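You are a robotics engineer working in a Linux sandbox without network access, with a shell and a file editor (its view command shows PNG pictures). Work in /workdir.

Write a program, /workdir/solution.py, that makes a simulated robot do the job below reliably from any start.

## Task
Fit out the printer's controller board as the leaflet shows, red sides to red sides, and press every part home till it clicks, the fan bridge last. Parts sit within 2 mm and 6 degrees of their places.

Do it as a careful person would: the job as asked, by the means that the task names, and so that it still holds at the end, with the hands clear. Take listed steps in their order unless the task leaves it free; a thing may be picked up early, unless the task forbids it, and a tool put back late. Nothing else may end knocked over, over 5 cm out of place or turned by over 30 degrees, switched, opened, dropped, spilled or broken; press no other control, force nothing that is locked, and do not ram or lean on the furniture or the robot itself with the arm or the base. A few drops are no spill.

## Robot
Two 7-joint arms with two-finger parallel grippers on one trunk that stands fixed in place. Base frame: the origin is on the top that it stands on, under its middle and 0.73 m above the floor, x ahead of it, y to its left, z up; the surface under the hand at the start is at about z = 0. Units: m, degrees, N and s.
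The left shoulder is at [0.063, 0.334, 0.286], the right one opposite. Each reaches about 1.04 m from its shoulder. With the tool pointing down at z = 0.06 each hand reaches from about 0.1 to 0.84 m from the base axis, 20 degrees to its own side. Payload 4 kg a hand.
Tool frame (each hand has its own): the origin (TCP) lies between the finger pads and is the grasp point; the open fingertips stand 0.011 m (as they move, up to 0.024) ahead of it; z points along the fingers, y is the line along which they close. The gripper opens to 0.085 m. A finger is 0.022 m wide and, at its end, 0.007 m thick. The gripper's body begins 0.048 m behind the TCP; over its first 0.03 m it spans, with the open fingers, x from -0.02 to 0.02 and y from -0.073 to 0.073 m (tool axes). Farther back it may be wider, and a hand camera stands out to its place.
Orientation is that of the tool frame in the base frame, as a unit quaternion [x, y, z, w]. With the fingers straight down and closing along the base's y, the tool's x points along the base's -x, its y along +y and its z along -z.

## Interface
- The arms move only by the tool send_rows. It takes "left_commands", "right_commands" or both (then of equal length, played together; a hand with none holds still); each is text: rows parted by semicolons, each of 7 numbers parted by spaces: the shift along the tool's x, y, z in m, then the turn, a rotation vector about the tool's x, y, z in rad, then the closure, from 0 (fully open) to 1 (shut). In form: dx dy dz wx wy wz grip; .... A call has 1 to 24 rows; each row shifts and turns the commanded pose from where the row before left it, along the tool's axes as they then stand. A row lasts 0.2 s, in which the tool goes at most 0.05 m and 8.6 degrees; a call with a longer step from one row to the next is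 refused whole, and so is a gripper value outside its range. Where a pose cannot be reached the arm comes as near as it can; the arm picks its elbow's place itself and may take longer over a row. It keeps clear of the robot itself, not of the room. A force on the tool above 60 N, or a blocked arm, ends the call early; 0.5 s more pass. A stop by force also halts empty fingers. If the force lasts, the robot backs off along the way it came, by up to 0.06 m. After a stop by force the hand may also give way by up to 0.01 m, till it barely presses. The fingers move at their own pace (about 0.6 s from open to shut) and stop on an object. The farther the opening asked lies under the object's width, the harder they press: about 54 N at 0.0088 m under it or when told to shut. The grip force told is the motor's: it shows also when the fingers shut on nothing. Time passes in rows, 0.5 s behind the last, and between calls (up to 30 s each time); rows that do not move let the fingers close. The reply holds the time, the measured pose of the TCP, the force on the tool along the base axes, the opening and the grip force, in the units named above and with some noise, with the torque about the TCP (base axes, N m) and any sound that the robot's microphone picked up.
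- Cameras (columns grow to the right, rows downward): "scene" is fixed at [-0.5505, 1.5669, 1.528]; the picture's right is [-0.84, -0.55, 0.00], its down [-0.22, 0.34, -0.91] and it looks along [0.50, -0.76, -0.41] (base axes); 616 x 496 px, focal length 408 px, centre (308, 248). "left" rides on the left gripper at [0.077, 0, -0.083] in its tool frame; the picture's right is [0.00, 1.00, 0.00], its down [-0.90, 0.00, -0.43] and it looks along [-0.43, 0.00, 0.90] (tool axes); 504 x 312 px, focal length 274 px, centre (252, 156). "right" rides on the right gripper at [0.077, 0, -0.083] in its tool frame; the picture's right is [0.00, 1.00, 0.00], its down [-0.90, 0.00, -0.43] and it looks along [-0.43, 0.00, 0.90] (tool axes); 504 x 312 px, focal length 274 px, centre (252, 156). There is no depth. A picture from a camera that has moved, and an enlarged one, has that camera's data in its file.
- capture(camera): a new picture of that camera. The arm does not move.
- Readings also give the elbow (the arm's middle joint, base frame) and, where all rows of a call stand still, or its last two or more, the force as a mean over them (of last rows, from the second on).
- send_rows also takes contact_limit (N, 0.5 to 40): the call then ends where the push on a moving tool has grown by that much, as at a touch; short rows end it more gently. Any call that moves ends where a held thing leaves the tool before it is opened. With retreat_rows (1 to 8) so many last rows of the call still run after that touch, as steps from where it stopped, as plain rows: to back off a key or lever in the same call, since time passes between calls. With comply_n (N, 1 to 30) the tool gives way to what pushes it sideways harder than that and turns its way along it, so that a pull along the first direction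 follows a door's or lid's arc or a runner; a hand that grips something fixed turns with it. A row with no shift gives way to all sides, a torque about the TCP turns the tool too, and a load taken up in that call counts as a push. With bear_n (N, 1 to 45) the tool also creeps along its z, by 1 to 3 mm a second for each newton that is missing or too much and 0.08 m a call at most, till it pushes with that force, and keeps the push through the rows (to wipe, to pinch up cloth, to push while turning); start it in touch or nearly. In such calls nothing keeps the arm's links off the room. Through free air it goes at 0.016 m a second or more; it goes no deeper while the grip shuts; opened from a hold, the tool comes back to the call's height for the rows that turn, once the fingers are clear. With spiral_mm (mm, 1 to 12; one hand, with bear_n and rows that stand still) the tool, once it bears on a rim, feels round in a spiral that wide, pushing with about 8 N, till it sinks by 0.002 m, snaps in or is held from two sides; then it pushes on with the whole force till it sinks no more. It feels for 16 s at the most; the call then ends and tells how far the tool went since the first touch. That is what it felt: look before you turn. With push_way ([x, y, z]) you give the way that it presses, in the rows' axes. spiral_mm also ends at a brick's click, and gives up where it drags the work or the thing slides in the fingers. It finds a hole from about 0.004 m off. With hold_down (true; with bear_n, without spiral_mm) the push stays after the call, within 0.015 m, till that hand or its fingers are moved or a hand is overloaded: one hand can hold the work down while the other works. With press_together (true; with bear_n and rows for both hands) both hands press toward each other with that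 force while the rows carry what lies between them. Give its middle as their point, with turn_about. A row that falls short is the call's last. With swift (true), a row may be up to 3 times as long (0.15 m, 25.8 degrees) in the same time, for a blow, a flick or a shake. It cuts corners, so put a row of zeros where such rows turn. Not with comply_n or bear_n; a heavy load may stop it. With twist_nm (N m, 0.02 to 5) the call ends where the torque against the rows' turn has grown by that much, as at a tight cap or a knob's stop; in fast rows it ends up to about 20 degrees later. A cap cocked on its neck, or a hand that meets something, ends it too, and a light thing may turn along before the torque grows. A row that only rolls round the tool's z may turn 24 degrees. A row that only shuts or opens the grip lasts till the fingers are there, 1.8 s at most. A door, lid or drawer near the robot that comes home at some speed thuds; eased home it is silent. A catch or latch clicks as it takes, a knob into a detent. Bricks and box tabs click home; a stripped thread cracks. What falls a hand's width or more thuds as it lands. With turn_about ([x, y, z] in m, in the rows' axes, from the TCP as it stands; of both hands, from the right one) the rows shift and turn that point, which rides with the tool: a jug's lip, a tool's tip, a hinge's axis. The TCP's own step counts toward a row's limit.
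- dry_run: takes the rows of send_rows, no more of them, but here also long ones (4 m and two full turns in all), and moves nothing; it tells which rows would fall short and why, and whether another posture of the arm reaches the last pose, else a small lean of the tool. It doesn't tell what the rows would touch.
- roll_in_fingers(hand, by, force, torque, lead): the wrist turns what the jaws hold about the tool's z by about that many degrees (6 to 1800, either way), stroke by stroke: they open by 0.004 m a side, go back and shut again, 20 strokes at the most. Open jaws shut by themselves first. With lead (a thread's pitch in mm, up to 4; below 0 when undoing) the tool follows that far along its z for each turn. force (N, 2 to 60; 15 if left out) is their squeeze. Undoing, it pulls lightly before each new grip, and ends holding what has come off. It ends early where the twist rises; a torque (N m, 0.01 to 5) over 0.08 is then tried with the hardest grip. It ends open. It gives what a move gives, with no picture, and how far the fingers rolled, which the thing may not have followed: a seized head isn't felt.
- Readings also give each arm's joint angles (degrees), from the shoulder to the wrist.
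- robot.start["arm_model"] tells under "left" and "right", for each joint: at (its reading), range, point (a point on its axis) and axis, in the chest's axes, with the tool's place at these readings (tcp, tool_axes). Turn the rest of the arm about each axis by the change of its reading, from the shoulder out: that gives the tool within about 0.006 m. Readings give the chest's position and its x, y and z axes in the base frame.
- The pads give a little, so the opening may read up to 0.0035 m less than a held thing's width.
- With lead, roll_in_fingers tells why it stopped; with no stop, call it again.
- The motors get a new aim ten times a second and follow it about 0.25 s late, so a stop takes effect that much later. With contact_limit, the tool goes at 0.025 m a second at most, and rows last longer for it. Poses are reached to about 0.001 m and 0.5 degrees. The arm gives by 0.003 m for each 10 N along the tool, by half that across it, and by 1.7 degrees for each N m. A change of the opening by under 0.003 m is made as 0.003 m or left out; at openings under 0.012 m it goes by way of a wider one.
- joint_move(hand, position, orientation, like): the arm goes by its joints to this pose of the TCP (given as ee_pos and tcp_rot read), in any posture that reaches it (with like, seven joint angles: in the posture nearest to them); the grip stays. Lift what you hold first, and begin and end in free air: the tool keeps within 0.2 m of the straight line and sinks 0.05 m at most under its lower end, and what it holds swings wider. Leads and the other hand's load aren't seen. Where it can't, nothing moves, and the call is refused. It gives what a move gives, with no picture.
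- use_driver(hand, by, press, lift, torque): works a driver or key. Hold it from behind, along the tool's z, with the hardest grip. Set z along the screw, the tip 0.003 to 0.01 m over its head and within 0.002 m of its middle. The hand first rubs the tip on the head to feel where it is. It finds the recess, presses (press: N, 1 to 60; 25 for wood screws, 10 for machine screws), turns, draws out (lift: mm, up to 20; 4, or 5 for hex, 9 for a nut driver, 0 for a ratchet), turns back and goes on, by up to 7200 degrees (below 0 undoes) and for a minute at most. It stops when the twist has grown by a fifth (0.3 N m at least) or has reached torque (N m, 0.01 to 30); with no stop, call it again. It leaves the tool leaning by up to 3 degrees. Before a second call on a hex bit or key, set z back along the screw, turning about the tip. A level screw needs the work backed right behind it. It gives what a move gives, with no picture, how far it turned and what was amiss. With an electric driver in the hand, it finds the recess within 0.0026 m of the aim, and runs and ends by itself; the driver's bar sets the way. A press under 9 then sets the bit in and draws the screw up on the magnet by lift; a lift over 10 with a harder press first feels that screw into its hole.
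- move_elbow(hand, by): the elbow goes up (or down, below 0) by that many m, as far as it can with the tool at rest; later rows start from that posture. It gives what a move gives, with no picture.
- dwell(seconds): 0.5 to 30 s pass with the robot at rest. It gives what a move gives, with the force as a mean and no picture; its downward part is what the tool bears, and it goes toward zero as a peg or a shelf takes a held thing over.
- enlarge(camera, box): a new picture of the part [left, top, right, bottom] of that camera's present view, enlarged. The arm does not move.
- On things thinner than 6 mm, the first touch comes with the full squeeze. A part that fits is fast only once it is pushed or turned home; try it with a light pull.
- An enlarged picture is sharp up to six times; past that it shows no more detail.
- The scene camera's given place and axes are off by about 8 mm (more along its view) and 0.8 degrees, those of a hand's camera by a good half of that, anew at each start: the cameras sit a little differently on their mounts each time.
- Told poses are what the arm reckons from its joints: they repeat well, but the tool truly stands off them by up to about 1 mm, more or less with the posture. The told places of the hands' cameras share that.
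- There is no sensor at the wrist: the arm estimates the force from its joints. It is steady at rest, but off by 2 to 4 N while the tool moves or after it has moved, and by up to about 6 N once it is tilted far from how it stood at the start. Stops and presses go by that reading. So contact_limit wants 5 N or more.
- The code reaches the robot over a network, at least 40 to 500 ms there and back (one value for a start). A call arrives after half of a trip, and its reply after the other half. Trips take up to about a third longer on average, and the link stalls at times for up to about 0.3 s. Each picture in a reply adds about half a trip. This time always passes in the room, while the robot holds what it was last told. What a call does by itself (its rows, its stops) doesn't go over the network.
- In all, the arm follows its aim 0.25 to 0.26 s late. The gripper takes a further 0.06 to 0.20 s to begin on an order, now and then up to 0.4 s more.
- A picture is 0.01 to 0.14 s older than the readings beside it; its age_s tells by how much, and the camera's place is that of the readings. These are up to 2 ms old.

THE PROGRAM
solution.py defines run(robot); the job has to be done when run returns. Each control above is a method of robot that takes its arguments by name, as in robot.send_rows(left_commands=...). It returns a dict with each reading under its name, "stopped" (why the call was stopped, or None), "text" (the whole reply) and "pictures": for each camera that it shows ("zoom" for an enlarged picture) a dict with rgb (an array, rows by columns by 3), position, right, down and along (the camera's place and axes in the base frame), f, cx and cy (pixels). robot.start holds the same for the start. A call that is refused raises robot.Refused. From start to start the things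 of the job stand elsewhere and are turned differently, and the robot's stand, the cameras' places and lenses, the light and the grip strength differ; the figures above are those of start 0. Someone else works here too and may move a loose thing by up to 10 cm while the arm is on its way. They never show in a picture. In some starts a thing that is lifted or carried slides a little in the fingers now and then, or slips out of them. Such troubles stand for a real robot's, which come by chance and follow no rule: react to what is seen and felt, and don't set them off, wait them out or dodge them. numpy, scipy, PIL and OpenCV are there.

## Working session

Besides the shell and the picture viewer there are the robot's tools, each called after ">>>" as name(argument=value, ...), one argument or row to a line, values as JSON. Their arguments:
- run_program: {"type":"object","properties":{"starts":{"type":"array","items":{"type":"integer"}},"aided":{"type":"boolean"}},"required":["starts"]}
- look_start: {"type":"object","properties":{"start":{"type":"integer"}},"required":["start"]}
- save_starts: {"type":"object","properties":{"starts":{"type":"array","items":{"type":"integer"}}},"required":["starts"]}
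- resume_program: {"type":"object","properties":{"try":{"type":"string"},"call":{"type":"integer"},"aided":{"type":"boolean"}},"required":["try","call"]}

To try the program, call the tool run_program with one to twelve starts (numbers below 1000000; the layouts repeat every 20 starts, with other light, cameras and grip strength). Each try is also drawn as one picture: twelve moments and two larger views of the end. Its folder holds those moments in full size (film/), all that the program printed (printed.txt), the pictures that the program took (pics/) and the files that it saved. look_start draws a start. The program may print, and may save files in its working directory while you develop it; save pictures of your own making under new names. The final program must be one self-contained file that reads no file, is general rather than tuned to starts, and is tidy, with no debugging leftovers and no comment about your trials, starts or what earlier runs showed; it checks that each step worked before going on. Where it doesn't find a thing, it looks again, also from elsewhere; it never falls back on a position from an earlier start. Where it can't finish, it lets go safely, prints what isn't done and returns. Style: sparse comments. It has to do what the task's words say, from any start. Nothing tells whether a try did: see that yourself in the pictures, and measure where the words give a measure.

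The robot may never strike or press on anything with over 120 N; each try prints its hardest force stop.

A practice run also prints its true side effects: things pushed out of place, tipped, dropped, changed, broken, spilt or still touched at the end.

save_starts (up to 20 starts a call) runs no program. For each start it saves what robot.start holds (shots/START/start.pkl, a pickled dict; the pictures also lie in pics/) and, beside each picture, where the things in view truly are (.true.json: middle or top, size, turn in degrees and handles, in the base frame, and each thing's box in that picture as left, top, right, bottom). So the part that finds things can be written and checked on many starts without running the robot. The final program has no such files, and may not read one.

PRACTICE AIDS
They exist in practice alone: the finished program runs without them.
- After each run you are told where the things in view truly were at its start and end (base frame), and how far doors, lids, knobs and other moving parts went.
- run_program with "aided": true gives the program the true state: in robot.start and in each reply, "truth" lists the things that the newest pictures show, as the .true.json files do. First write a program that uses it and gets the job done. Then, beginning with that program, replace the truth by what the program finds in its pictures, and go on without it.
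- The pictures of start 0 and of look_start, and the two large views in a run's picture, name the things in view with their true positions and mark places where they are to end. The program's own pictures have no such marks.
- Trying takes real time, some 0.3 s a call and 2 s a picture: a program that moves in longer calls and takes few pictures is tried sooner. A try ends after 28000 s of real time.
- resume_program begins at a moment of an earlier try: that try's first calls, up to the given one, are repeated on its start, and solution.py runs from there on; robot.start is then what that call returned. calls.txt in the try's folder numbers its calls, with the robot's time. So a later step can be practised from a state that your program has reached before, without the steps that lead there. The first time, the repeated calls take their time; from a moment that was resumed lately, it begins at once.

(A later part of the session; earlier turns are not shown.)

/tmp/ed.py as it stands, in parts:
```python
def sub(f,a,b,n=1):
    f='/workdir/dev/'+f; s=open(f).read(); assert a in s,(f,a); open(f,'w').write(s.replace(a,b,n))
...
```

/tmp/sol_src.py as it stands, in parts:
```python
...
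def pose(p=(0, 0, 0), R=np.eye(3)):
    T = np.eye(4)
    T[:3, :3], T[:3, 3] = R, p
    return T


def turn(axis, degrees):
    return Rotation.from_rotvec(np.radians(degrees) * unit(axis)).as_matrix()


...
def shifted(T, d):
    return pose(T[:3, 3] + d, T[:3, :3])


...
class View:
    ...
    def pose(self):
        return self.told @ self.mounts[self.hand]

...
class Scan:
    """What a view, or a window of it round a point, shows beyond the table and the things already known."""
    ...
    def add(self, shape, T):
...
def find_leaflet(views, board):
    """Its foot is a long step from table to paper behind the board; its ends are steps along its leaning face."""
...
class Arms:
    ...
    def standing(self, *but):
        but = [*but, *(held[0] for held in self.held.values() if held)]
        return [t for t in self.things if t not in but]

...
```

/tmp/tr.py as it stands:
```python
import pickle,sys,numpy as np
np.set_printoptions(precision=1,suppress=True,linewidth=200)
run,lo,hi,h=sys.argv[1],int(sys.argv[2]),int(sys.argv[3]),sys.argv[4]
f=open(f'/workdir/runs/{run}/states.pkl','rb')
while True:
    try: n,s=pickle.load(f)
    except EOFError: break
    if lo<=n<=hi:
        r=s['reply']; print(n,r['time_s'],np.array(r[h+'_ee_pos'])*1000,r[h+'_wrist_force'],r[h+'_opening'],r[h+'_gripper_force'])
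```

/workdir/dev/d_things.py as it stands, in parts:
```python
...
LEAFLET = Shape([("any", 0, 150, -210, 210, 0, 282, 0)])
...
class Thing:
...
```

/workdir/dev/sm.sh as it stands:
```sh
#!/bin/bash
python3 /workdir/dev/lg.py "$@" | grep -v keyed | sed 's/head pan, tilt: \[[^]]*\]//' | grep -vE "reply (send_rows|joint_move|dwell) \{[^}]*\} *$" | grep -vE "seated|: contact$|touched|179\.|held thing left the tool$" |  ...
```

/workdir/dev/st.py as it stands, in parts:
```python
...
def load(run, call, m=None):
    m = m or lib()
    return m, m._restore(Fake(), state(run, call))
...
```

View /workdir/runs/032_start35/film.png

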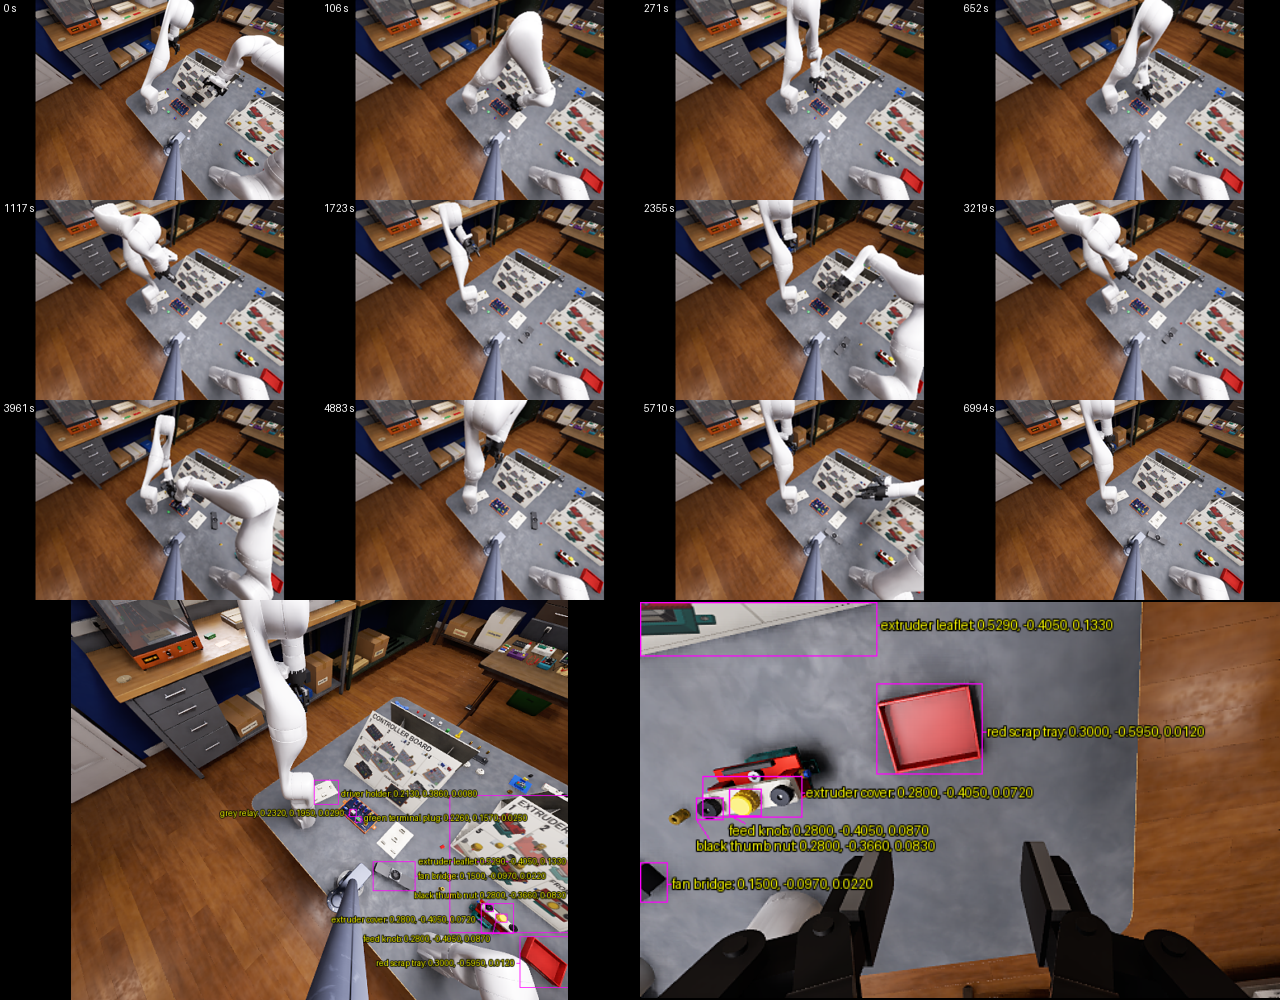

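```bash
cd /workdir; ls runs/032_start35/*survey* runs/032_start35/film | head -60; grep -E "spot .*red" runs/032_start35/log.txt | grep -v "0.14[0-9] 0.27" | head -20; cat dev/f_colour.py
```

```text
runs/032_start35/f001_survey.jpg
runs/032_start35/f043_survey.jpg
runs/032_start35/f044_survey.jpg
runs/032_start35/f048_survey.jpg
runs/032_start35/f049_survey.jpg
runs/032_start35/f050_survey.jpg
runs/032_start35/f054_survey.jpg
runs/032_start35/f055_survey.jpg
runs/032_start35/f056_survey.jpg
runs/032_start35/f060_survey.jpg
runs/032_start35/f061_survey.jpg
runs/032_start35/f062_survey.jpg
runs/032_start35/f099_survey.jpg
runs/032_start35/f100_survey.jpg
runs/032_start35/f101_survey.jpg
runs/032_start35/f105_survey.jpg
runs/032_start35/f106_survey.jpg
runs/032_start35/f107_survey.jpg
runs/032_start35/f111_survey.jpg
runs/032_start35/f112_survey.jpg
runs/032_start35/f113_survey.jpg
runs/032_start35/f117_survey.jpg
runs/032_start35/f118_survey.jpg
runs/032_start35/f119_survey.jpg

runs/032_start35/film:
00_0s.png
01_106s.png
02_271s.png
03_652s.png
04_1117s.png
05_1723s.png
06_2355s.png
07_3219s.png
08_3961s.png
09_4883s.png
10_5710s.png
11_6994s.png
[120 192s] spot [ 0.153 -0.027  0.005] red [0.98 0.98 0.86 0.94] red fuse 0.8751 127.1123
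[681 1289s] spot [ 0.399 -0.167  0.005] red [0.33 0.41] red fuse 0.3658 4.2323
[880 1600s] spot [ 0.401 -0.169  0.005] red [0.49 0.52 0.  ] red fuse 0.7505 11.9205
[880 1600s] spot [ 0.385 -0.169  0.032] red [0.04 0.48 0.  ] red fuse 0.314 -16.6133
[880 1600s] spot [0.203 0.151 0.005] red [0.   0.07 0.19 0.05 0.13 0.01] red fuse 0.1452 1.2642
[880 1600s] spot [0.203 0.175 0.005] red [0.   0.06 0.17 0.06 0.14 0.04] red fuse 0.1034 -2.046
[880 1600s] spot [0.247 0.259 0.005] red [0.   0.19 0.24 0.16 0.2  0.03] red fuse 0.3266 4.9062
[1022 1814s] spot [0.239 0.097 0.013] red [0.2  0.18 0.04 0.01 0.03] red fuse 0.4074 -0.6283
[1175 2023s] spot [-0.075 -0.249  0.032] red [0.   0.36] red fuse 0.313 46.0538
[1175 2023s] spot [-0.085 -0.301  0.021] red [0.   0.44] red fuse 0.335 48.3111
[1175 2023s] spot [-0.069 -0.293  0.032] red [0.   0.48] red fuse 0.2524 40.5045
[1175 2023s] spot [ 0.405 -0.169  0.021] red [0.   0.65] red fuse 0.7181 32.9975
[1175 2023s] spot [-0.085 -0.277  0.032] red [0.   0.43] red fuse 0.209 49.586
[1175 2023s] spot [-0.075 -0.267  0.032] red [0.   0.46] red fuse 0.2928 49.502
[1175 2023s] spot [-0.069 -0.307  0.032] red [0.42] red fuse 0.4003 54.4217
[1175 2023s] spot [-0.067 -0.279  0.032] red [0.  0.5] red fuse 0.2174 53.0546
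[1385 2355s] spot [0.145 0.269 0.005] red [0.   0.97 0.62 0.75 0.68] relay 0.722 117.575
[1565 2574s] spot [0.203 0.195 0.005] red [0.17 0.01 0.13 0.19 0.13 0.15 0.22] red fuse 0.1478 4.2168
[1565 2574s] spot [0.203 0.149 0.005] red [0.   0.01 0.12 0.22 0.1  0.14 0.21] red fuse 0.0742 2.0887
[1565 2574s] spot [0.187 0.193 0.032] red [0.04 0.   0.   0.16 0.01 0.   0.19] red fuse 0.2088 -26.6786

# ---------------------------------------------------------------- finding things by their colours

HUES = {"red": (1, 11), "orange": (26, 8), "gold": (46, 13), "green": (128, 26), "blue": (223, 16), "purple": (277, 22)}
LEVEL = np.array([1, 1, 0, 0, 0, 1])


def ramp(x, zero, one):
    return np.clip((x - zero) / (one - zero), 0, 1)


def table_pixels(rgb):
    pixels = rgb[::2, ::2].reshape(-1, 3) + 1.0
    plain = pixels[(np.ptp(pixels, axis=1) < 0.25 * pixels.max(1)) & (pixels.min(1) > 50) & (pixels.max(1) < 200)]
    return plain if len(plain) > 100 else np.full((1, 3), 150.0)


def white_balance(rgb):
    plain = table_pixels(rgb)
    return 1 / np.median(plain / plain.mean(1)[:, None], axis=0)


def memberships(rgb):
    """How well each pixel passes for each colour, allowing for glare and shade, and for the bare table."""
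    top, low = rgb.max(2), rgb.min(2)
    hue = cv2.cvtColor(rgb, cv2.COLOR_RGB2HSV)[..., 0]
    tint = (top - low) / (top + 25)
    vivid = ramp(tint, 0.09, 0.24)
    plain, dark, bright = 1 - vivid, ramp(top, 60, 25), ramp(low, 185, 220)
    m = {name: vivid * np.exp(-0.5 * (((hue - mean + 180) % 360 - 180) / width) ** 2) for name, (mean, width) in HUES.items()}
    m["navy"] = np.maximum(plain, np.minimum(2 * m["blue"], 1) * ramp(top - low, 135, 95))
    for name in HUES:
        m[name] = np.maximum(np.minimum(1.3 * m[name], 1), plain * np.maximum(0.65 * bright, 0.5 * dark))
    m["white"] = np.maximum(plain * (0.5 * ramp(top, 50, 100) + 0.5 * ramp(top, 150, 200)), ramp(tint, 0.3, 0.2) * ramp(low, 150, 190))
    m["grey"] = plain * (0.5 + 0.5 * ramp(top, 50, 90))
    m["black"] = np.maximum(dark, plain * (0.5 * ramp(top, 230, 170) + 0.5 * ramp(top, 110, 60)))
    m["metal"] = np.maximum(plain, 0.7)
    m["pin"] = np.maximum(m["gold"], 0.9 * plain)
    m["any"] = np.ones_like(top)
    return np.array([m[name] for name in COLOURS]), plain * (1 - bright) * (1 - 0.5 * dark)


class Scan:
    """What a view, or a window of it round a point, shows beyond the table and the things already known."""

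    def __init__(self, view, things=(), point=None, half=0.03):
        self.view, self.eye, self.trust = view, view.pose[:3, 3], 1.0
        low, high, self.cell = np.zeros(2, int), view.size, 0.0016
        scale = view.f / np.linalg.norm(self.eye - (self.eye * [1, 1, 0] if point is None else point))
        if point is not None:
            low, high = (np.clip(view.project(point) + s * half * scale, 0, view.size).astype(int) for s in (-1, 1))
            self.cell = half / 70
        self.step = max(1, int(self.cell * scale + 0.5))
        self.corner, self.size, self.cell = low, (high - low) // self.step, self.step / scale
        high = low + self.size * self.step
        small = cv2.resize(view.rgb[low[1]:high[1], low[0]:high[0]], tuple(self.size), interpolation=cv2.INTER_AREA)
        exposure = 150 / np.median(table_pixels(small)) if point is None else 1
        unclipped = ramp(np.float32(small.min(2, keepdims=True)), 250, 200)
        self.rgb = np.float32(exposure * small * (1 + (view.gain - 1) * unclipped))
        self.member, self.known = memberships(self.rgb)
        self.rays = np.float32(view.rays((np.indices(self.size).T + 0.5) * self.step + low - 0.5))
        self.depth, self.maps = np.full(small.shape[:2], 9, np.float32), {}
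        for shape, T in view.fingers + [(t.shape, t.pose) for t in things]:
            self.add(shape, T)

    def cells(self, pixels):
        return (pixels + 0.5 - self.corner) / self.step

    def add(self, shape, T):
        margin = int(np.ceil(1.1 * MM / self.cell))
        cells = self.cells(self.view.project(apply(T, shape.corners)))
        x0, y0, x1, y1 = np.clip(np.r_[cells.min(0) - margin, cells.max(0) + margin + 1], 0, np.tile(self.size, 2)).astype(int)
        if x0 == x1 or y0 == y1:
            return
        box = np.s_[y0:y1, x0:x1]
        hits = shape.cast(apply(inv(T), self.eye), self.rays[box].reshape(-1, 3) @ T[:3, :3]).reshape(-1, y1 - y0, x1 - x0)
        colours = np.where(np.isfinite(hits.min(0)), np.array([COLOURS.index(c) for c in shape.colours])[hits.argmin(0)], -1)
        for c in np.unique(colours[colours >= 0]):
            near = cv2.dilate(np.uint8(colours == c), np.ones((2 * margin + 1,) * 2))
            self.known[box] = np.maximum(self.known[box], near * self.member[c][box])
        self.depth[box], self.maps = np.minimum(self.depth[box], hits.min(0)), {}

    def darkness(self):
        """A copy in which what is plain and darker than the table round it passes for every colour."""
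        twin, top = copy.copy(self), self.rgb.max(2)
        table = self.member[COLOURS.index("grey")] * ramp(top, 90, 120) * (self.depth == 9)
        shade = top * (cv2.GaussianBlur(table, (0, 0), 25) + 0.01) / (cv2.GaussianBlur(top * table, (0, 0), 25) + 1.5)
        dark = ramp(np.ptp(self.rgb, axis=2) / (top + 25), 0.24, 0.12) * (0.45 + 0.55 * ramp(shade, 0.95, 0.65))
        twin.member, twin.known, twin.depth, twin.maps = np.array([dark] * len(COLOURS)), 0 * top, self.depth.copy(), {}
        return twin

    def surplus(self, hue):
        return np.maximum(self.member[COLOURS.index(hue)] - np.maximum(self.known, self.member[COLOURS.index("orange")]), 0)

    def unexplained(self, point, hue):
        u, v = np.clip(self.cells(self.view.project(point)), 0, self.size - 1).astype(int)
        return cv2.GaussianBlur(self.surplus(hue), (0, 0), 3 * MM / self.cell)[v, u]

    def evidence(self, shape, blur):
        maps, done = self.maps.setdefault(blur, (np.zeros(self.member.shape, np.float32), set()))
        for c in {COLOURS.index(name) for name in shape.colours} - done:
            maps[c] = cv2.GaussianBlur(self.member[c] - np.maximum(self.known, 0.5), (0, 0), max(0.3, blur * MM / self.cell))
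            done.add(c)
        return maps

    def score(self, shape, poses, blur, count):
        """Area (mm2) in which a shape at each pose would explain the picture, less that in which it would not."""
        if len(poses) > 500:
            return np.concatenate([self.score(shape, poses[i:i + 500], blur, count) for i in range(0, len(poses), 500)])
        toward = np.einsum("nji,nj->ni", poses[:, :3, :3], self.eye - poses[:, :3, 3]) - shape.middle
        keys, which = np.unique((toward @ DIRECTIONS.T).argmax(1), return_inverse=True)
        points, colours, area = (np.array(a)[which] for a in zip(*(shape.look(k, count) for k in keys)))
        relative = inv(self.view.pose) @ poses
        Q = points @ relative[:, :3, :3].transpose(0, 2, 1) + relative[:, None, :3, 3]
        cells = self.cells(self.view.f * Q[..., :2] / np.maximum(Q[..., 2:], 0.01) + self.view.centre)
        u, v = (np.clip(cells[..., k], 0, self.size[k] - 1).astype(int) for k in (0, 1))
        seen = (np.abs(cells[..., 0] - u) < 1.5) & (np.abs(cells[..., 1] - v) < 1.5) & (Q[..., 2] < self.depth[v, u] + 0.004)
        return (self.evidence(shape, blur)[colours, v, u] * seen).sum(1) * area * self.trust


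def search(shape, poses, scans, stages, random, free=1, count=100, settle=None):
    """Hill climbing from many poses; stages are (kept, tries, mm, degrees). Gives poses and scores, the best first."""
    def rate(candidates, blur):
        return sum(scan.score(shape, candidates, blur, count) for scan in scans)

    for kept, tries, mm, degrees in stages:
        blur = 1.0 if mm > 1.5 else 0.3
        scores = rate(poses, blur)
        poses = poses[np.argsort(-scores)[:kept]]
        steps = random.normal(size=(len(poses), tries, 6)) * np.repeat([mm * MM, np.radians(degrees)], 3) * free
        steps *= np.linspace(0, 1.3, tries)[:, None] ** 0.5
        moved = np.repeat(poses[:, None], tries, 1)
        middle = moved[..., :3, :3] @ shape.middle + moved[..., :3, 3] + steps[..., :3]
        spins = Rotation.from_rotvec(steps[..., 3:].reshape(-1, 3)).as_matrix().reshape(len(poses), tries, 3, 3)
        moved[..., :3, :3] = spins @ moved[..., :3, :3]
        moved[..., :3, 3] = middle - moved[..., :3, :3] @ shape.middle
        moved = settle(moved.reshape(-1, 4, 4)) if settle else moved.reshape(-1, 4, 4)
        scores = rate(moved, blur).reshape(len(poses), tries)
        poses, scores = moved[np.arange(len(poses)) * tries + scores.argmax(1)], scores.max(1)
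    order = np.argsort(-scores)
    return poses[order], scores[order]
```

View /workdir/runs/032_start35/f043_survey.jpg

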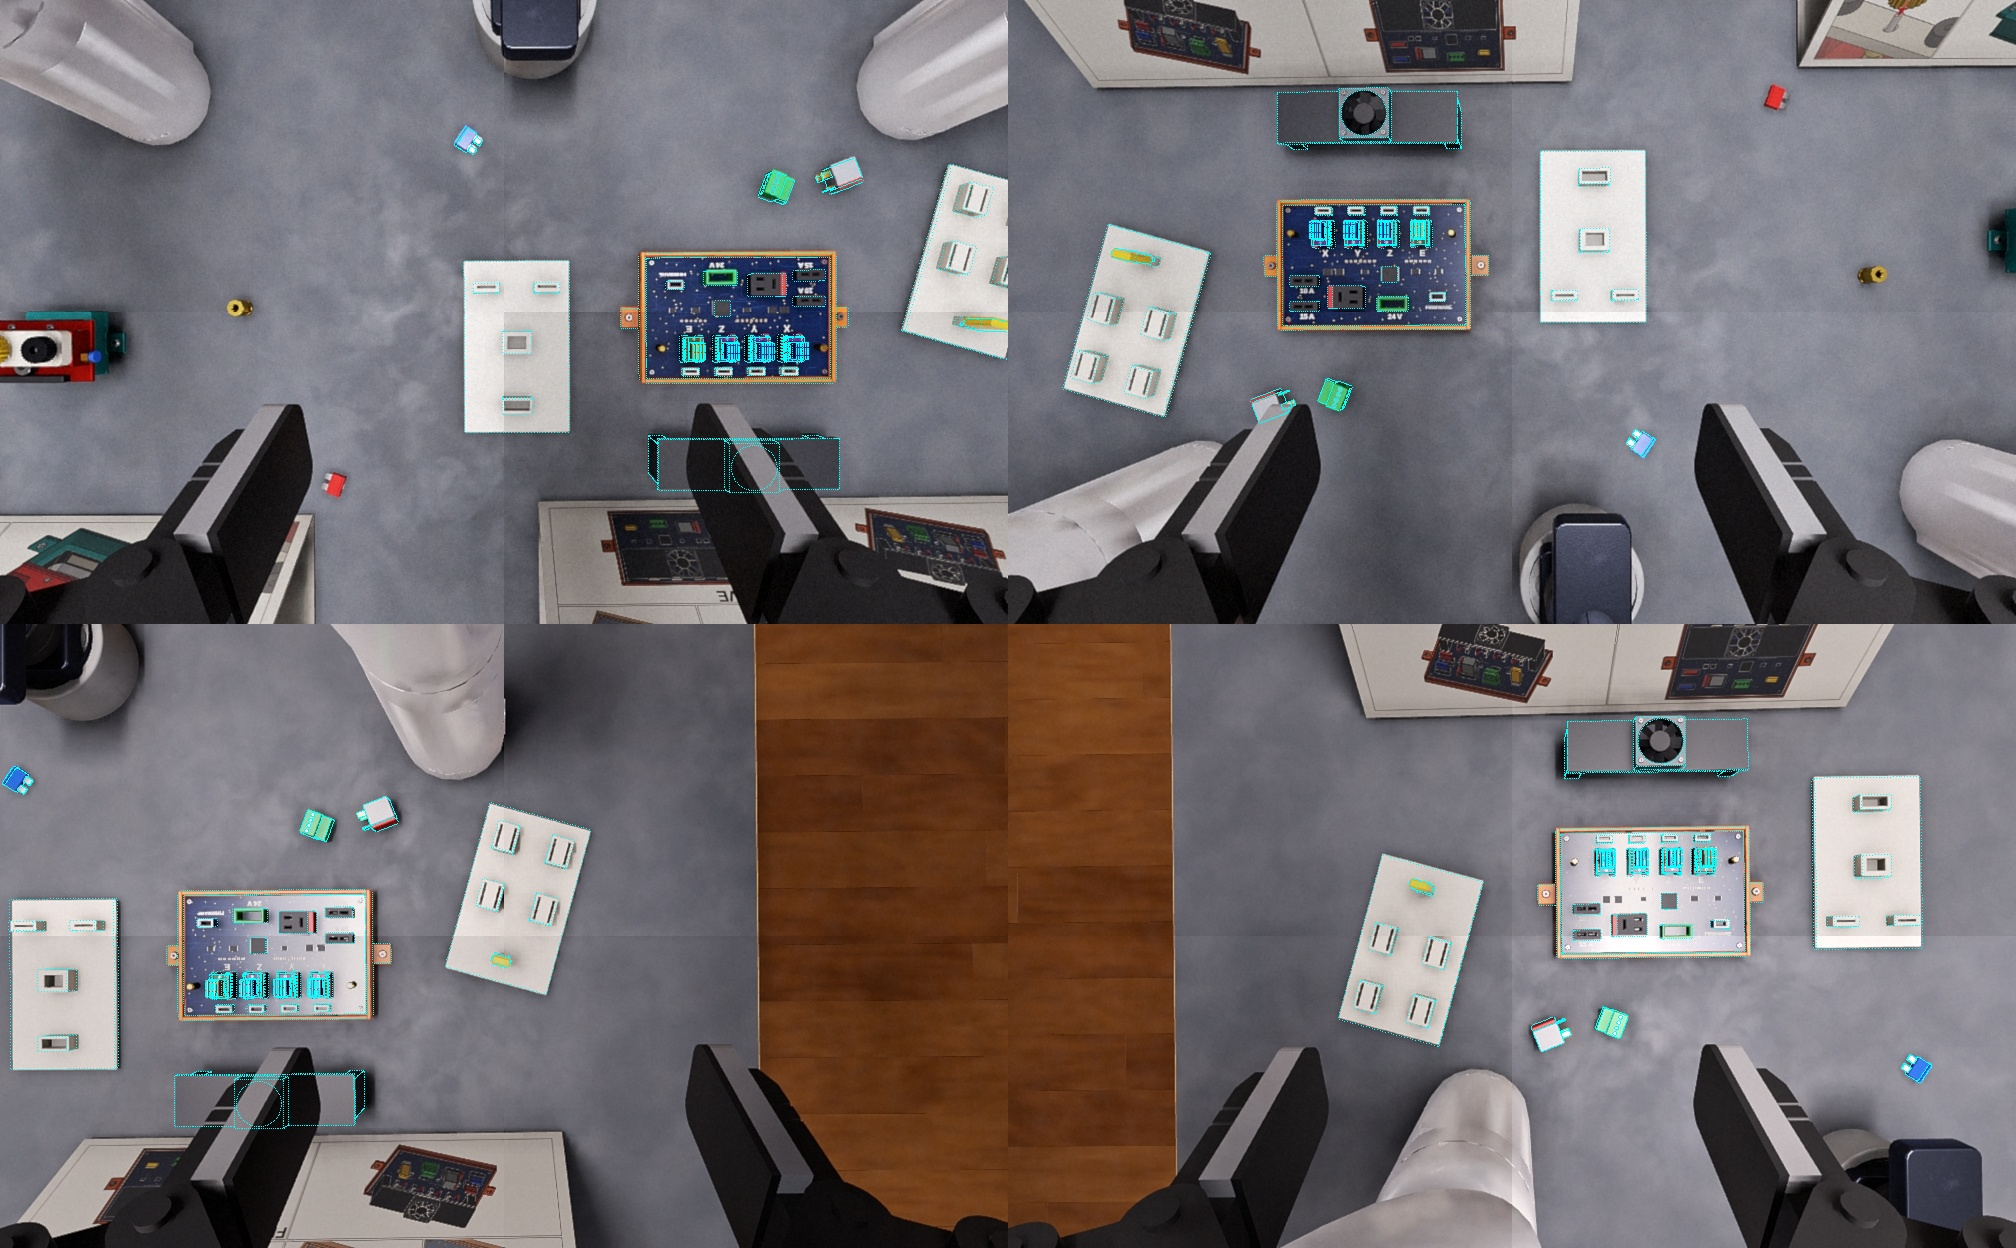

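```bash
cd /workdir; python3 - <<'EOF'
import json,glob,collections
rows=collections.defaultdict(set)
for d in sorted(glob.glob('shots/*')):
    things={}
    for f in glob.glob(d+'/**/*.true.json',recursive=True):
        j=json.load(open(f))
        for t in (j if isinstance(j,list) else j.get('things',j)):
            things[t['name']]=t
    ref=things.get('gearbox leaflet')
    if not ref: continue
    yb=ref['middle'][1]-0.02
    for n,t in things.items():
        p=t.get('middle') or t.get('top')
        rows[n].add((round(p[0],3),round(p[1]-yb,3),round(p[2],3),tuple(t.get('size',())),t.get('turn_deg',t.get('turn'))))
for n,v in rows.items():
    print(n,len(v),sorted(v)[:4] if len(v)<8 else (min(x[0] for x in v),max(x[0] for x in v),min(x[1] for x in v),max(x[1] for x in v)))
EOF
grep -n "wall\|WALL" dev/[a-z]_*.py
```

```text
dev/d_things.py:63:WALL = Shape([("any", 0, 150, -2400, 0, 0, 282, 0)])
dev/j_look.py:97:        wall = Thing("wall", WALL, pose((0.385, 1.2, 0), turn((0, 1, 0), 20)))
dev/j_look.py:99:        self.things = [wall, Thing("robot", FEET, np.eye(4)), Thing("robot", MAST, np.eye(4))]
dev/j_look.py:123:        wall.pose[1, 3] = self.board.pose[1, 3] - 0.35
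dev/j_look.py:157:        scans = [Scan(view, [t for t in others if t.name != "wall"], point) for view in views]
dev/k_job.py:87:        scans = [Scan(view, [t for t in self.standing() if t.name != "wall"], part.middle) for view in views]Traceback (most recent call last):
  File "<stdin>", line 11, in <module>
KeyError: 'middle'
```

```bash
cd /workdir; f=$(find shots/21 -name '*.true.json' | head -1); head -c 900 $f
```

```text
{"time_s": 0.0, "things": [{"name": "blue motor driver", "centre": [0.353, 0.032, 0.007], "size": [0.015, 0.02, 0.022], "yaw": 138.0, "tilt": 103, "foot_top_z": [-0.003, 0.017]}, {"name": "gold motor driver", "centre": [0.378, 0.265, 0.007], "size": [0.015, 0.02, 0.022], "yaw": -146.0, "tilt": 103, "foot_top_z": [-0.003, 0.017]}, {"name": "grey relay", "centre": [0.393, -0.268, 0.008], "size": [0.022, 0.016, 0.03], "yaw": -93.0, "tilt": 90, "foot_top_z": [0.0, 0.016]}, {"name": "memory stick", "centre": [0.38, 0.135, 0.028], "size": [0.016, 0.008, 0.037], "yaw": -92.0, "tilt": 0, "foot_top_z": [0.009, 0.046]}, {"name": "fan bridge", "centre": [0.288, -0.081, 0.022], "size": [0.149, 0.042, 0.043], "yaw": -139.0, "tilt": 0, "foot_top_z": [0.0, 0.043], "box": [270, 324, 291, 335]}, {"name": "controller leaflet", "centre": [0.522, -0.015, 0.133], "size": [0.42, 0.193, 0.265], "yaw": -91.0, "
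```

```bash
cd /workdir; python3 - <<'EOF'
import json,glob,collections
rows=collections.defaultdict(set)
for d in sorted(glob.glob('shots/*')):
    things={}
    for f in glob.glob(d+'/**/*.true.json',recursive=True):
        for t in json.load(open(f))['things']:
            things[t['name']]=t
    ref=things.get('gearbox leaflet')
    if not ref: continue
    yb=ref['centre'][1]-0.02
    for n,t in things.items():
        p=t.get('centre') or t.get('top')
        rows[n].add((round(p[0],3),round(p[1]-yb,3),round(p[2],3),tuple(t.get('size',())),t.get('yaw')))
for n,v in rows.items():
    print(n,len(v),sorted(v)[:4] if len(v)<8 else (min(x[0] for x in v),max(x[0] for x in v),min(x[1] for x in v),max(x[1] for x in v)))
EOF
```

```text
blue motor driver 19 (0.068, 0.414, -0.121, 0.314)
gold motor driver 16 (0.041, 0.38, -0.136, 0.313)
blue fuse 12 (0.104, 0.399, -0.276, 0.079)
grey relay 18 (0.049, 0.402, -0.294, 0.098)
green terminal plug 16 (0.098, 0.399, -0.324, 0.159)
memory stick 11 (0.24, 0.38, 0.16, 0.237)
fan bridge 17 (0.076, 0.38, -0.089, 0.188)
controller leaflet 10 (0.486, 0.529, -0.03, 0.039)
driver holder 16 (0.186, 0.325, 0.163, 0.236)
fuse holder 8 (0.158, 0.328, -0.24, -0.16)
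gearbox leaflet 1 [(0.731, 0.02, 0.133, (0.42, 0.193, 0.265), 90.0)]
extruder leaflet 2 [(0.528, -0.58, 0.133, (0.42, 0.193, 0.265), -90.0), (0.529, -0.58, 0.133, (0.42, 0.193, 0.265), -90.0)]
black thumb nut 1 [(0.28, -0.541, 0.083, (0.02, 0.02, 0.014), -90.0)]
feed knob 1 [(0.28, -0.58, 0.087, (0.024, 0.024, 0.017), -90.0)]
red fuse 10 (0.064, 0.405, -0.347, 0.187)
new drive gear 1 [(0.25, -0.43, 0.01, (0.014, 0.014, 0.019), -90.0)]
extruder cover 1 [(0.28, -0.58, 0.072, (0.096, 0.026, 0.009), -90.0)]
```

```bash
cd /workdir; python3 -c "
import cv2
a=cv2.imread('runs/032_start35/film/11_6994s.png'); print(a.shape)
cv2.imwrite('pics/v.png',cv2.resize(a,None,fx=2,fy=2,interpolation=cv2.INTER_CUBIC))"
```

```text
(400, 640, 3)
```

View /workdir/pics/v.png

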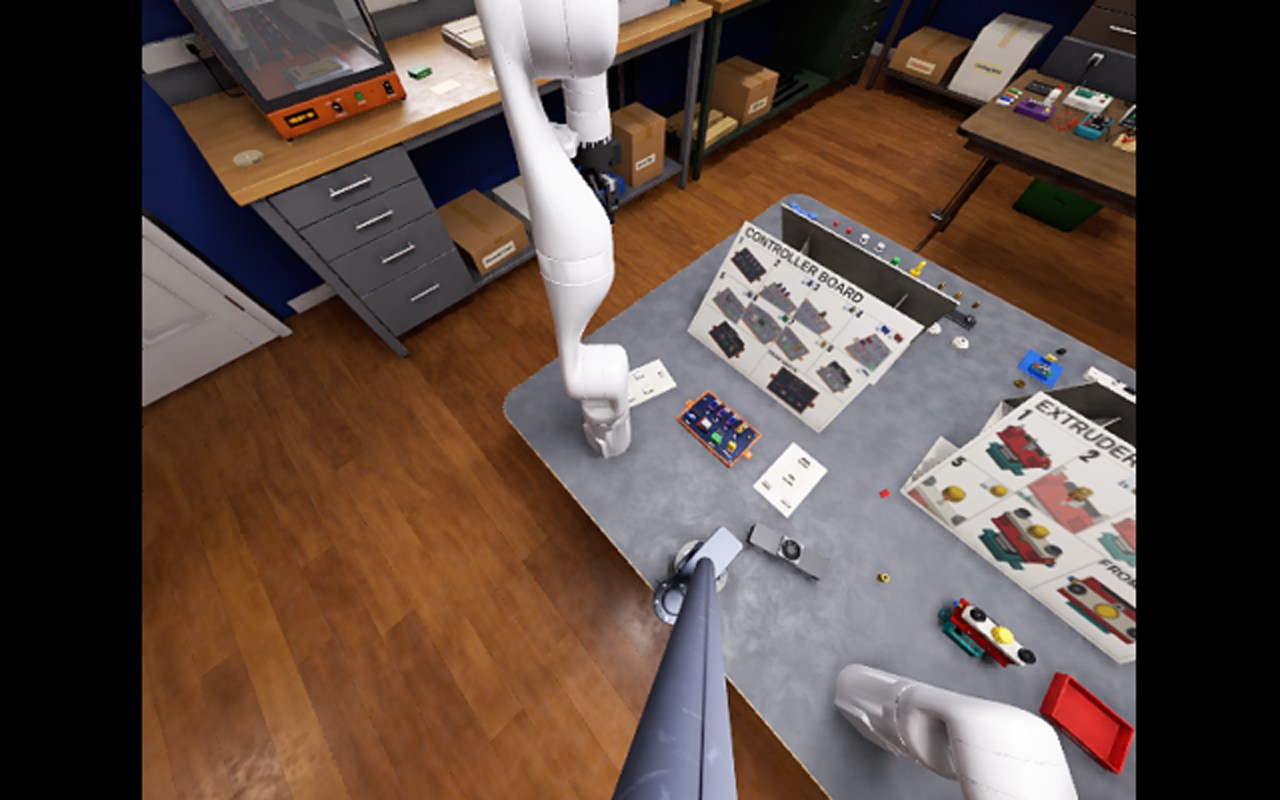

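```bash
cd /workdir/dev; cat ed.py; python3 - <<'EOF'
from ed import *
sub('j_look.py','''        wall.pose[1, 3] = self.board.pose[1, 3] - 0.35
        self.things.append(find_leaflet(far, self.board))
''','''        self.things.remove(wall)
        self.things += [find_leaflet(far, self.board), Thing("leaflet", LEAFLET, shifted(NEXT_LEAFLET, (0, centre[1], 0)))]
''')
sub('j_look.py','''Scan(view, [t for t in others if t.name != "wall"], point)''','''Scan(view, others, point)''')
sub('k_job.py','''Scan(view, [t for t in self.standing() if t.name != "wall"], part.middle)''','''Scan(view, self.standing(), part.middle)''')
sub('d_things.py','''WALL = Shape''','''NEXT_LEAFLET = pose((0.429, -0.58, 0), turn((0, 1, 0), 20))
WALL = Shape''')
EOF
cd ..; python3 /tmp/slips.py 032; W=230 dev/sm.sh 032_start21 | grep -vE "holder [0-9]|press|register|spot|bridge 0" | head -70; grep -h "board \[\|calibrated" runs/032*/log.txt | cut -c1-90
```

```text
def sub(f,a,b,n=1):
    f='/workdir/dev/'+f; s=open(f).read(); assert a in s,(f,a); open(f,'w').write(s.replace(a,b,n))
def between(f,a,b,new):
    f='/workdir/dev/'+f; s=open(f).read(); i=s.index(a); k=s.index(b,i) if b else len(s); open(f,'w').write(s[:i]+new+s[k:])
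/032_start16 picks 27
   305 blue driver right jm thud F 17.6 since grip 14 s dur 3.2 [342. 130.  99.] [304. 136. 136.] z [ 0.  6. -8.] -> [[233, 119, 10]]
   912 relay right jm  F 43.3 since grip 22 s dur 1.9 [244. 216. 127.] [237. 271. 126.] z [ -1.  -0. -10.] -> [[255, 237, 19]]
   1012 relay left rows  F 17.0 since grip 13 s dur 2.6 [172.  92. 109.] [172.  93.  58.] z [ -2.  -1. -10.] -> []
   1236 plug right jm  F 43.7 since grip 25 s dur 2.2 [232. 166. 160.] [226. 253. 123.] z [ -0.   0. -10.] -> [[146, 329, 11]]
/032_start21 picks 24
   318 bridge right rows  F 59.0 since grip 4 s dur 1.9 [294. -88.  70.] [294. -88. 132.] z [ -0.   0. -10.] -> [[298, -117, 24]]
   555 blue driver left rows  F 16.1 since grip 13 s dur 1.6 [165. 118.  98.] [165. 118.  72.] z [-2.  3. -9.] -> [[250, 188, 11]]
   673 blue driver right jm thud F 17.3 since grip 12 s dur 1.9 [222. 170. 120.] [212. 163. 123.] z [-1.  4. -9.] -> [[54, 115, 11]]
/032_start30 picks 19
/032_start33 picks 25
   335 blue driver left jm  F 49.1 since grip 13 s dur 9.9 [222. -30. 125.] [258.  39. 115.] z [  1.   0. -10.] -> []
   627 blue driver right jm  F 18.8 since grip 15 s dur 1.4 [312. 115. 113.] [318. 122. 112.] z [ 0.  7. -7.] -> [[365, 87, 8]]
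   1317 bridge right rows  F 48.4 since grip 3 s dur 1.2 [ 354. -133.   72.] [ 354. -134.  131.] z [ -0.  -0. -10.] -> [[284, -171, 22]]
/032_start35 picks 27
   546 red fuse left jm  F 20.8 since grip 15 s dur 2.3 [342. -56. 106.] [342. -56. 106.] z [-1. -7. -8.] -> []
/032_start39 picks 21
111 #1 survey bridge[289,-80,21] relay[394,-267,8] plug[210,-350,6] stick[381,136,27] red fu[285,-319,2] blue f[123,-1,2] blue d[235,168,7] blue d[353,33,8] gold d[379,266,8] blue d[62,239,7]
117 plan blue driver [0.353 0.033 0.007] 4.9 right 0.0203 0.0293 13.3709 True
198 plan blue driver [0.062 0.238 0.008] 6.1 right 0.0203 0.0293 13.5201 True
214 TROUBLE something is in the way of the right hand
221 plan blue driver [0.235 0.168 0.007] 6.2 right 0.0203 0.0263 13.7188 True
306 aside bridge [ 0.288 -0.08 0.021] 0.3054 right 0.04 0.049 0.328
400 #22 survey bridge[298,-117,24] relay[393,-268,8] plug[211,-349,5] stick[381,136,27] red fu[285,-319,2] blue f[123,-1,2] blue d[62,238,8] gold d[378,266,8]
407 plan blue driver [0.062 0.238 0.008] 12.1 right 0.0203 0.0293 13.3989 True
423 TROUBLE something is in the way of the right hand
506 #25 survey bridge[298,-118,24] plug[211,-349,6] relay[394,-267,8] stick[381,136,27] red fu[285,-320,2] blue f[123,-1,2] gold d[378,266,8] blue d[62,238,7]
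513 plan blue driver [0.062 0.238 0.008] 18.1 right 0.0203 0.0293 13.4342 True
529 TROUBLE something is in the way of the right hand
539 aside blue driver [0.062 0.238 0.008] 12.839 left 0.0203 0.0293 43.4388
554 lay blue driver left [0.166 0.117 0.009]
570 #31 inspect blue driver 0.0 change [14.0 2.4 0.8 42.9 -9.6 61.3]
570 TROUBLE the blue driver is not where it was
650 #32 survey bridge[298,-118,23] plug[210,-349,6] relay[393,-267,8] stick[381,136,27] red fu[285,-319,2] blue f[123,-1,2] gold d[378,266,8] blue d[250,188,11]
656 plan blue driver [0.25 0.188 0.01 ] 7.0 right 0.0203 0.0293 21.482 True
759 #36 survey bridge[298,-117,24] plug[211,-349,6] relay[393,-267,8] stick[381,136,27] red fu[285,-319,2] blue f[123,-1,2] gold d[378,266,8] blue d[54,115,11]
767 plan blue driver [0.053 0.115 0.01 ] 0.5 right 0.0095 0.0185 0.2368 False
826 aside bridge [ 0.298 -0.118 0.024] 0.3601 right 0.04 0.049 9.5318
840 lay bridge right [0.137 0.174 0.022]
855 plan gold driver [0.378 0.265 0.007] 5.0 left 0.0203 0.0293 13.2167 True
938 plan red fuse [ 0.285 -0.32 0.002] 10.6 left 0.0182 0.0272 3.7716 True
958 TROUBLE the left hand did not get hold of the red fuse
973 #56 inspect red fuse 0.8 change [-4.5 -0.0 0.8 0.4 -0.6 -0.0]
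973 aside red fuse [ 0.288 -0.317 0.002] 3.4701 right 0.0189 0.0279 25.9983
991 lay red fuse right [ 0.133 -0.183 0.003]
1003 plan red fuse [ 0.133 -0.183 0.001] 11.6 left 0.0182 0.0272 3.4372 True
1098 aside blue fuse [ 0.123 -0.001 0.001] 1.9037 right 0.0189 0.0279 11.3488
1113 lay blue fuse right [0.177 0.104 0.003]
1125 plan blue fuse [0.178 0.104 0.002] 10.1 right 0.0182 0.0272 3.8032 True
1213 plan relay [ 0.394 -0.268 0.007] 3.7 right 0.022 0.031 0.1691 True
1303 #86 inspect plug 0.8 change [ 0.2 -0.5 -0.0 0.7 -1.7 5.0]
1303 plan plug [ 0.211 -0.349 0.006] 4.0 left 0.021 0.03 0.3058 True
1340 #89 held plug 0.7 change [-0.2 1.3 -3.6 -5.4 -0.1 -0.0]
1401 plan stick [0.381 0.136 0.027] 0.3 right 0.0074 0.0164 0.1531 False
1460  reply send_rows {} right hand out of reach, approached as far as the arm can: row 3 (row 3: the arm would meet the other arm; short by 0.007 m and 0.0 degrees)
1470 plan bridge [0.138 0.175 0.021] 0.4 right 0.04 0.049 0.191 False
[6 10s] board [0.264 0.271 0.   ] 4844.3511
[64 135s] calibrated 9 4 0.7963 [0.26  0.275 0.   ] [array([ 2.692, -0.929, -2.662,  9.08 
[6 12s] board [ 0.263 -0.026  0.   ] 3961.5511
[64 139s] calibrated 10 4 0.6132 [ 0.26  -0.025 -0.   ] [array([ 3.77 , -3.252,  4.248,  2
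[6 9s] board [ 0.253 -0.028  0.   ] 5739.8792
[63 139s] calibrated 10 4 0.7208 [ 0.26  -0.025 -0.   ] [array([ 2.47 , -4.099, -4.115, -3
[6 11s] board [0.266 0.076 0.   ] 4438.3791
[67 142s] calibrated 10 4 0.7546 [0.259 0.075 0.   ] [array([ 6.384, -0.844,  1.923, -4.80
[6 9s] board [0.256 0.173 0.   ] 4165.0394
[67 123s] calibrated 10 4 0.7576 [0.259 0.175 0.   ] [array([ 0.94 , -2.618, -7.099,  2.32
[6 11s] board [ 0.257 -0.025  0.   ] 6427.9197
[64 137s] calibrated 10 4 0.7006 [ 0.26  -0.026  0.   ] [array([ 5.338,  2.35 , -6.618,  0
```

```bash
cd /workdir; grep -nE "^\[(20[6-9]|21[0-4]|41[6-9]|42[0-3]|52[2-9]|95[0-8]|55[3-7]) " runs/032_start21/log.txt | cut -c1-300 | grep -v register; python3 /tmp/tr.py 032_start21 207 214 right;  grep -nE "^\[(101[0-9]|10[2-4][0-9]) " runs/032_start16/log.txt | cut -c1-250 | grep -v register
```

```text
54:[208 440s] #11 pick blue driver 0.86 change [ 0.842  0.151 -0.31  -0.076  0.056  0.076]
55:[213 448s] touched right False 0.0 6.3338
56:[214 450s] TROUBLE something is in the way of the right hand
122:[417 868s] #24 pick blue driver 0.83 change [ 1.162  0.261 -0.484 -0.09   0.184  0.008]
123:[422 876s] touched right False 0.0 3.2524
124:[423 878s] TROUBLE something is in the way of the right hand
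145:[523 1094s] #27 pick blue driver 0.87 change [ 0.95   0.205 -0.269 -0.054  0.137 -0.028]
146:[528 1102s] touched right False 0.0 3.4763
147:[529 1104s] TROUBLE something is in the way of the right hand
154:[554 1160s] lay blue driver left [0.166 0.117 0.009]
155:[555 1161s]   reply send_rows {'contact_limit': 8} stopped in row 2 (left hand): the held thing left the tool; the commanded pose is now the measured one
279:[954 1975s]   reply send_rows {'contact_limit': 6} stopped in row 10 (left hand): the force on the tool changed by as much as was asked; the commanded pose now lies on the row's line, as far along as the tool got
280:[954 1975s] touched left True 0.005 -0.7264
281:[956 1978s] grip left 0.0182 0.0144 0.4 [-0.982 -0.982 -2.022]
282:[958 1981s] TROUBLE the left hand did not get hold of the red fuse
207 439.6 [ 63.9 235.5  62.7] [-3.1, -0.6, 0.5] 0.0296 0.0
208 439.6 [ 63.9 235.5  62.7] [-3.1, -0.6, 0.5] 0.0296 0.0
209 441.9 [ 60.8 240.8  45.9] [-1.4, 0.1, 1.2] 0.0296 0.3
210 443.1 [ 61.7 240.1  46.1] [-2.1, 0.1, 0.6] 0.0296 0.1
211 444.4 [ 60.6 240.4  45.1] [-1.9, -0.2, 0.1] 0.0296 0.1
212 445.7 [ 61.5 240.1  45.1] [-2.0, 0.3, 0.2] 0.0296 0.0
213 448.0 [ 60.  242.4  34.1] [-2.3, 1.6, 0.2] 0.0296 0.1
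214 449.6 [ 65.9 231.4  87.1] [-1.4, -0.9, 0.9] 0.0296 0.0
324:[1010 1908s] #72 held relay 0.85 change [-0.052 -0.545 -0.172  0.102 -0.062 -0.957]
325:[1011 1915s] lay relay left [0.173 0.088 0.008]
326:[1012 1918s]   reply send_rows {'contact_limit': 8} stopped in row 3 (left hand): the held thing left the tool; the commanded pose is now the measured one
327:[1026 1951s] #73 inspect relay 0.58 change [  6.939 -18.008  24.621  96.769 -95.922 -46.287]
328:[1026 1951s] plan relay [0.177 0.091 0.011] 3.7 left 0.0159 0.0249 0.256 True
329:[1038 1979s] #74 pick relay 0.44 change [ 0.265 -0.119  0.197 -0.078 -0.085  0.003]
330:[1043 1988s] touched left False 0.0 -0.1996
331:[1044 1989s] grip left 0.0159 0.0156 16.1 [-0.514 -0.038  0.2  ]
332:[1047 1992s] #75 held relay 0.36 change [-0.574 -0.376 -0.624 -0.223 -0.38   0.006]
333:[1047 1992s] TROUBLE the relay is not in the left hand as it should be
334:[1048 2006s] lay relay left [0.15  0.035 0.011]
```

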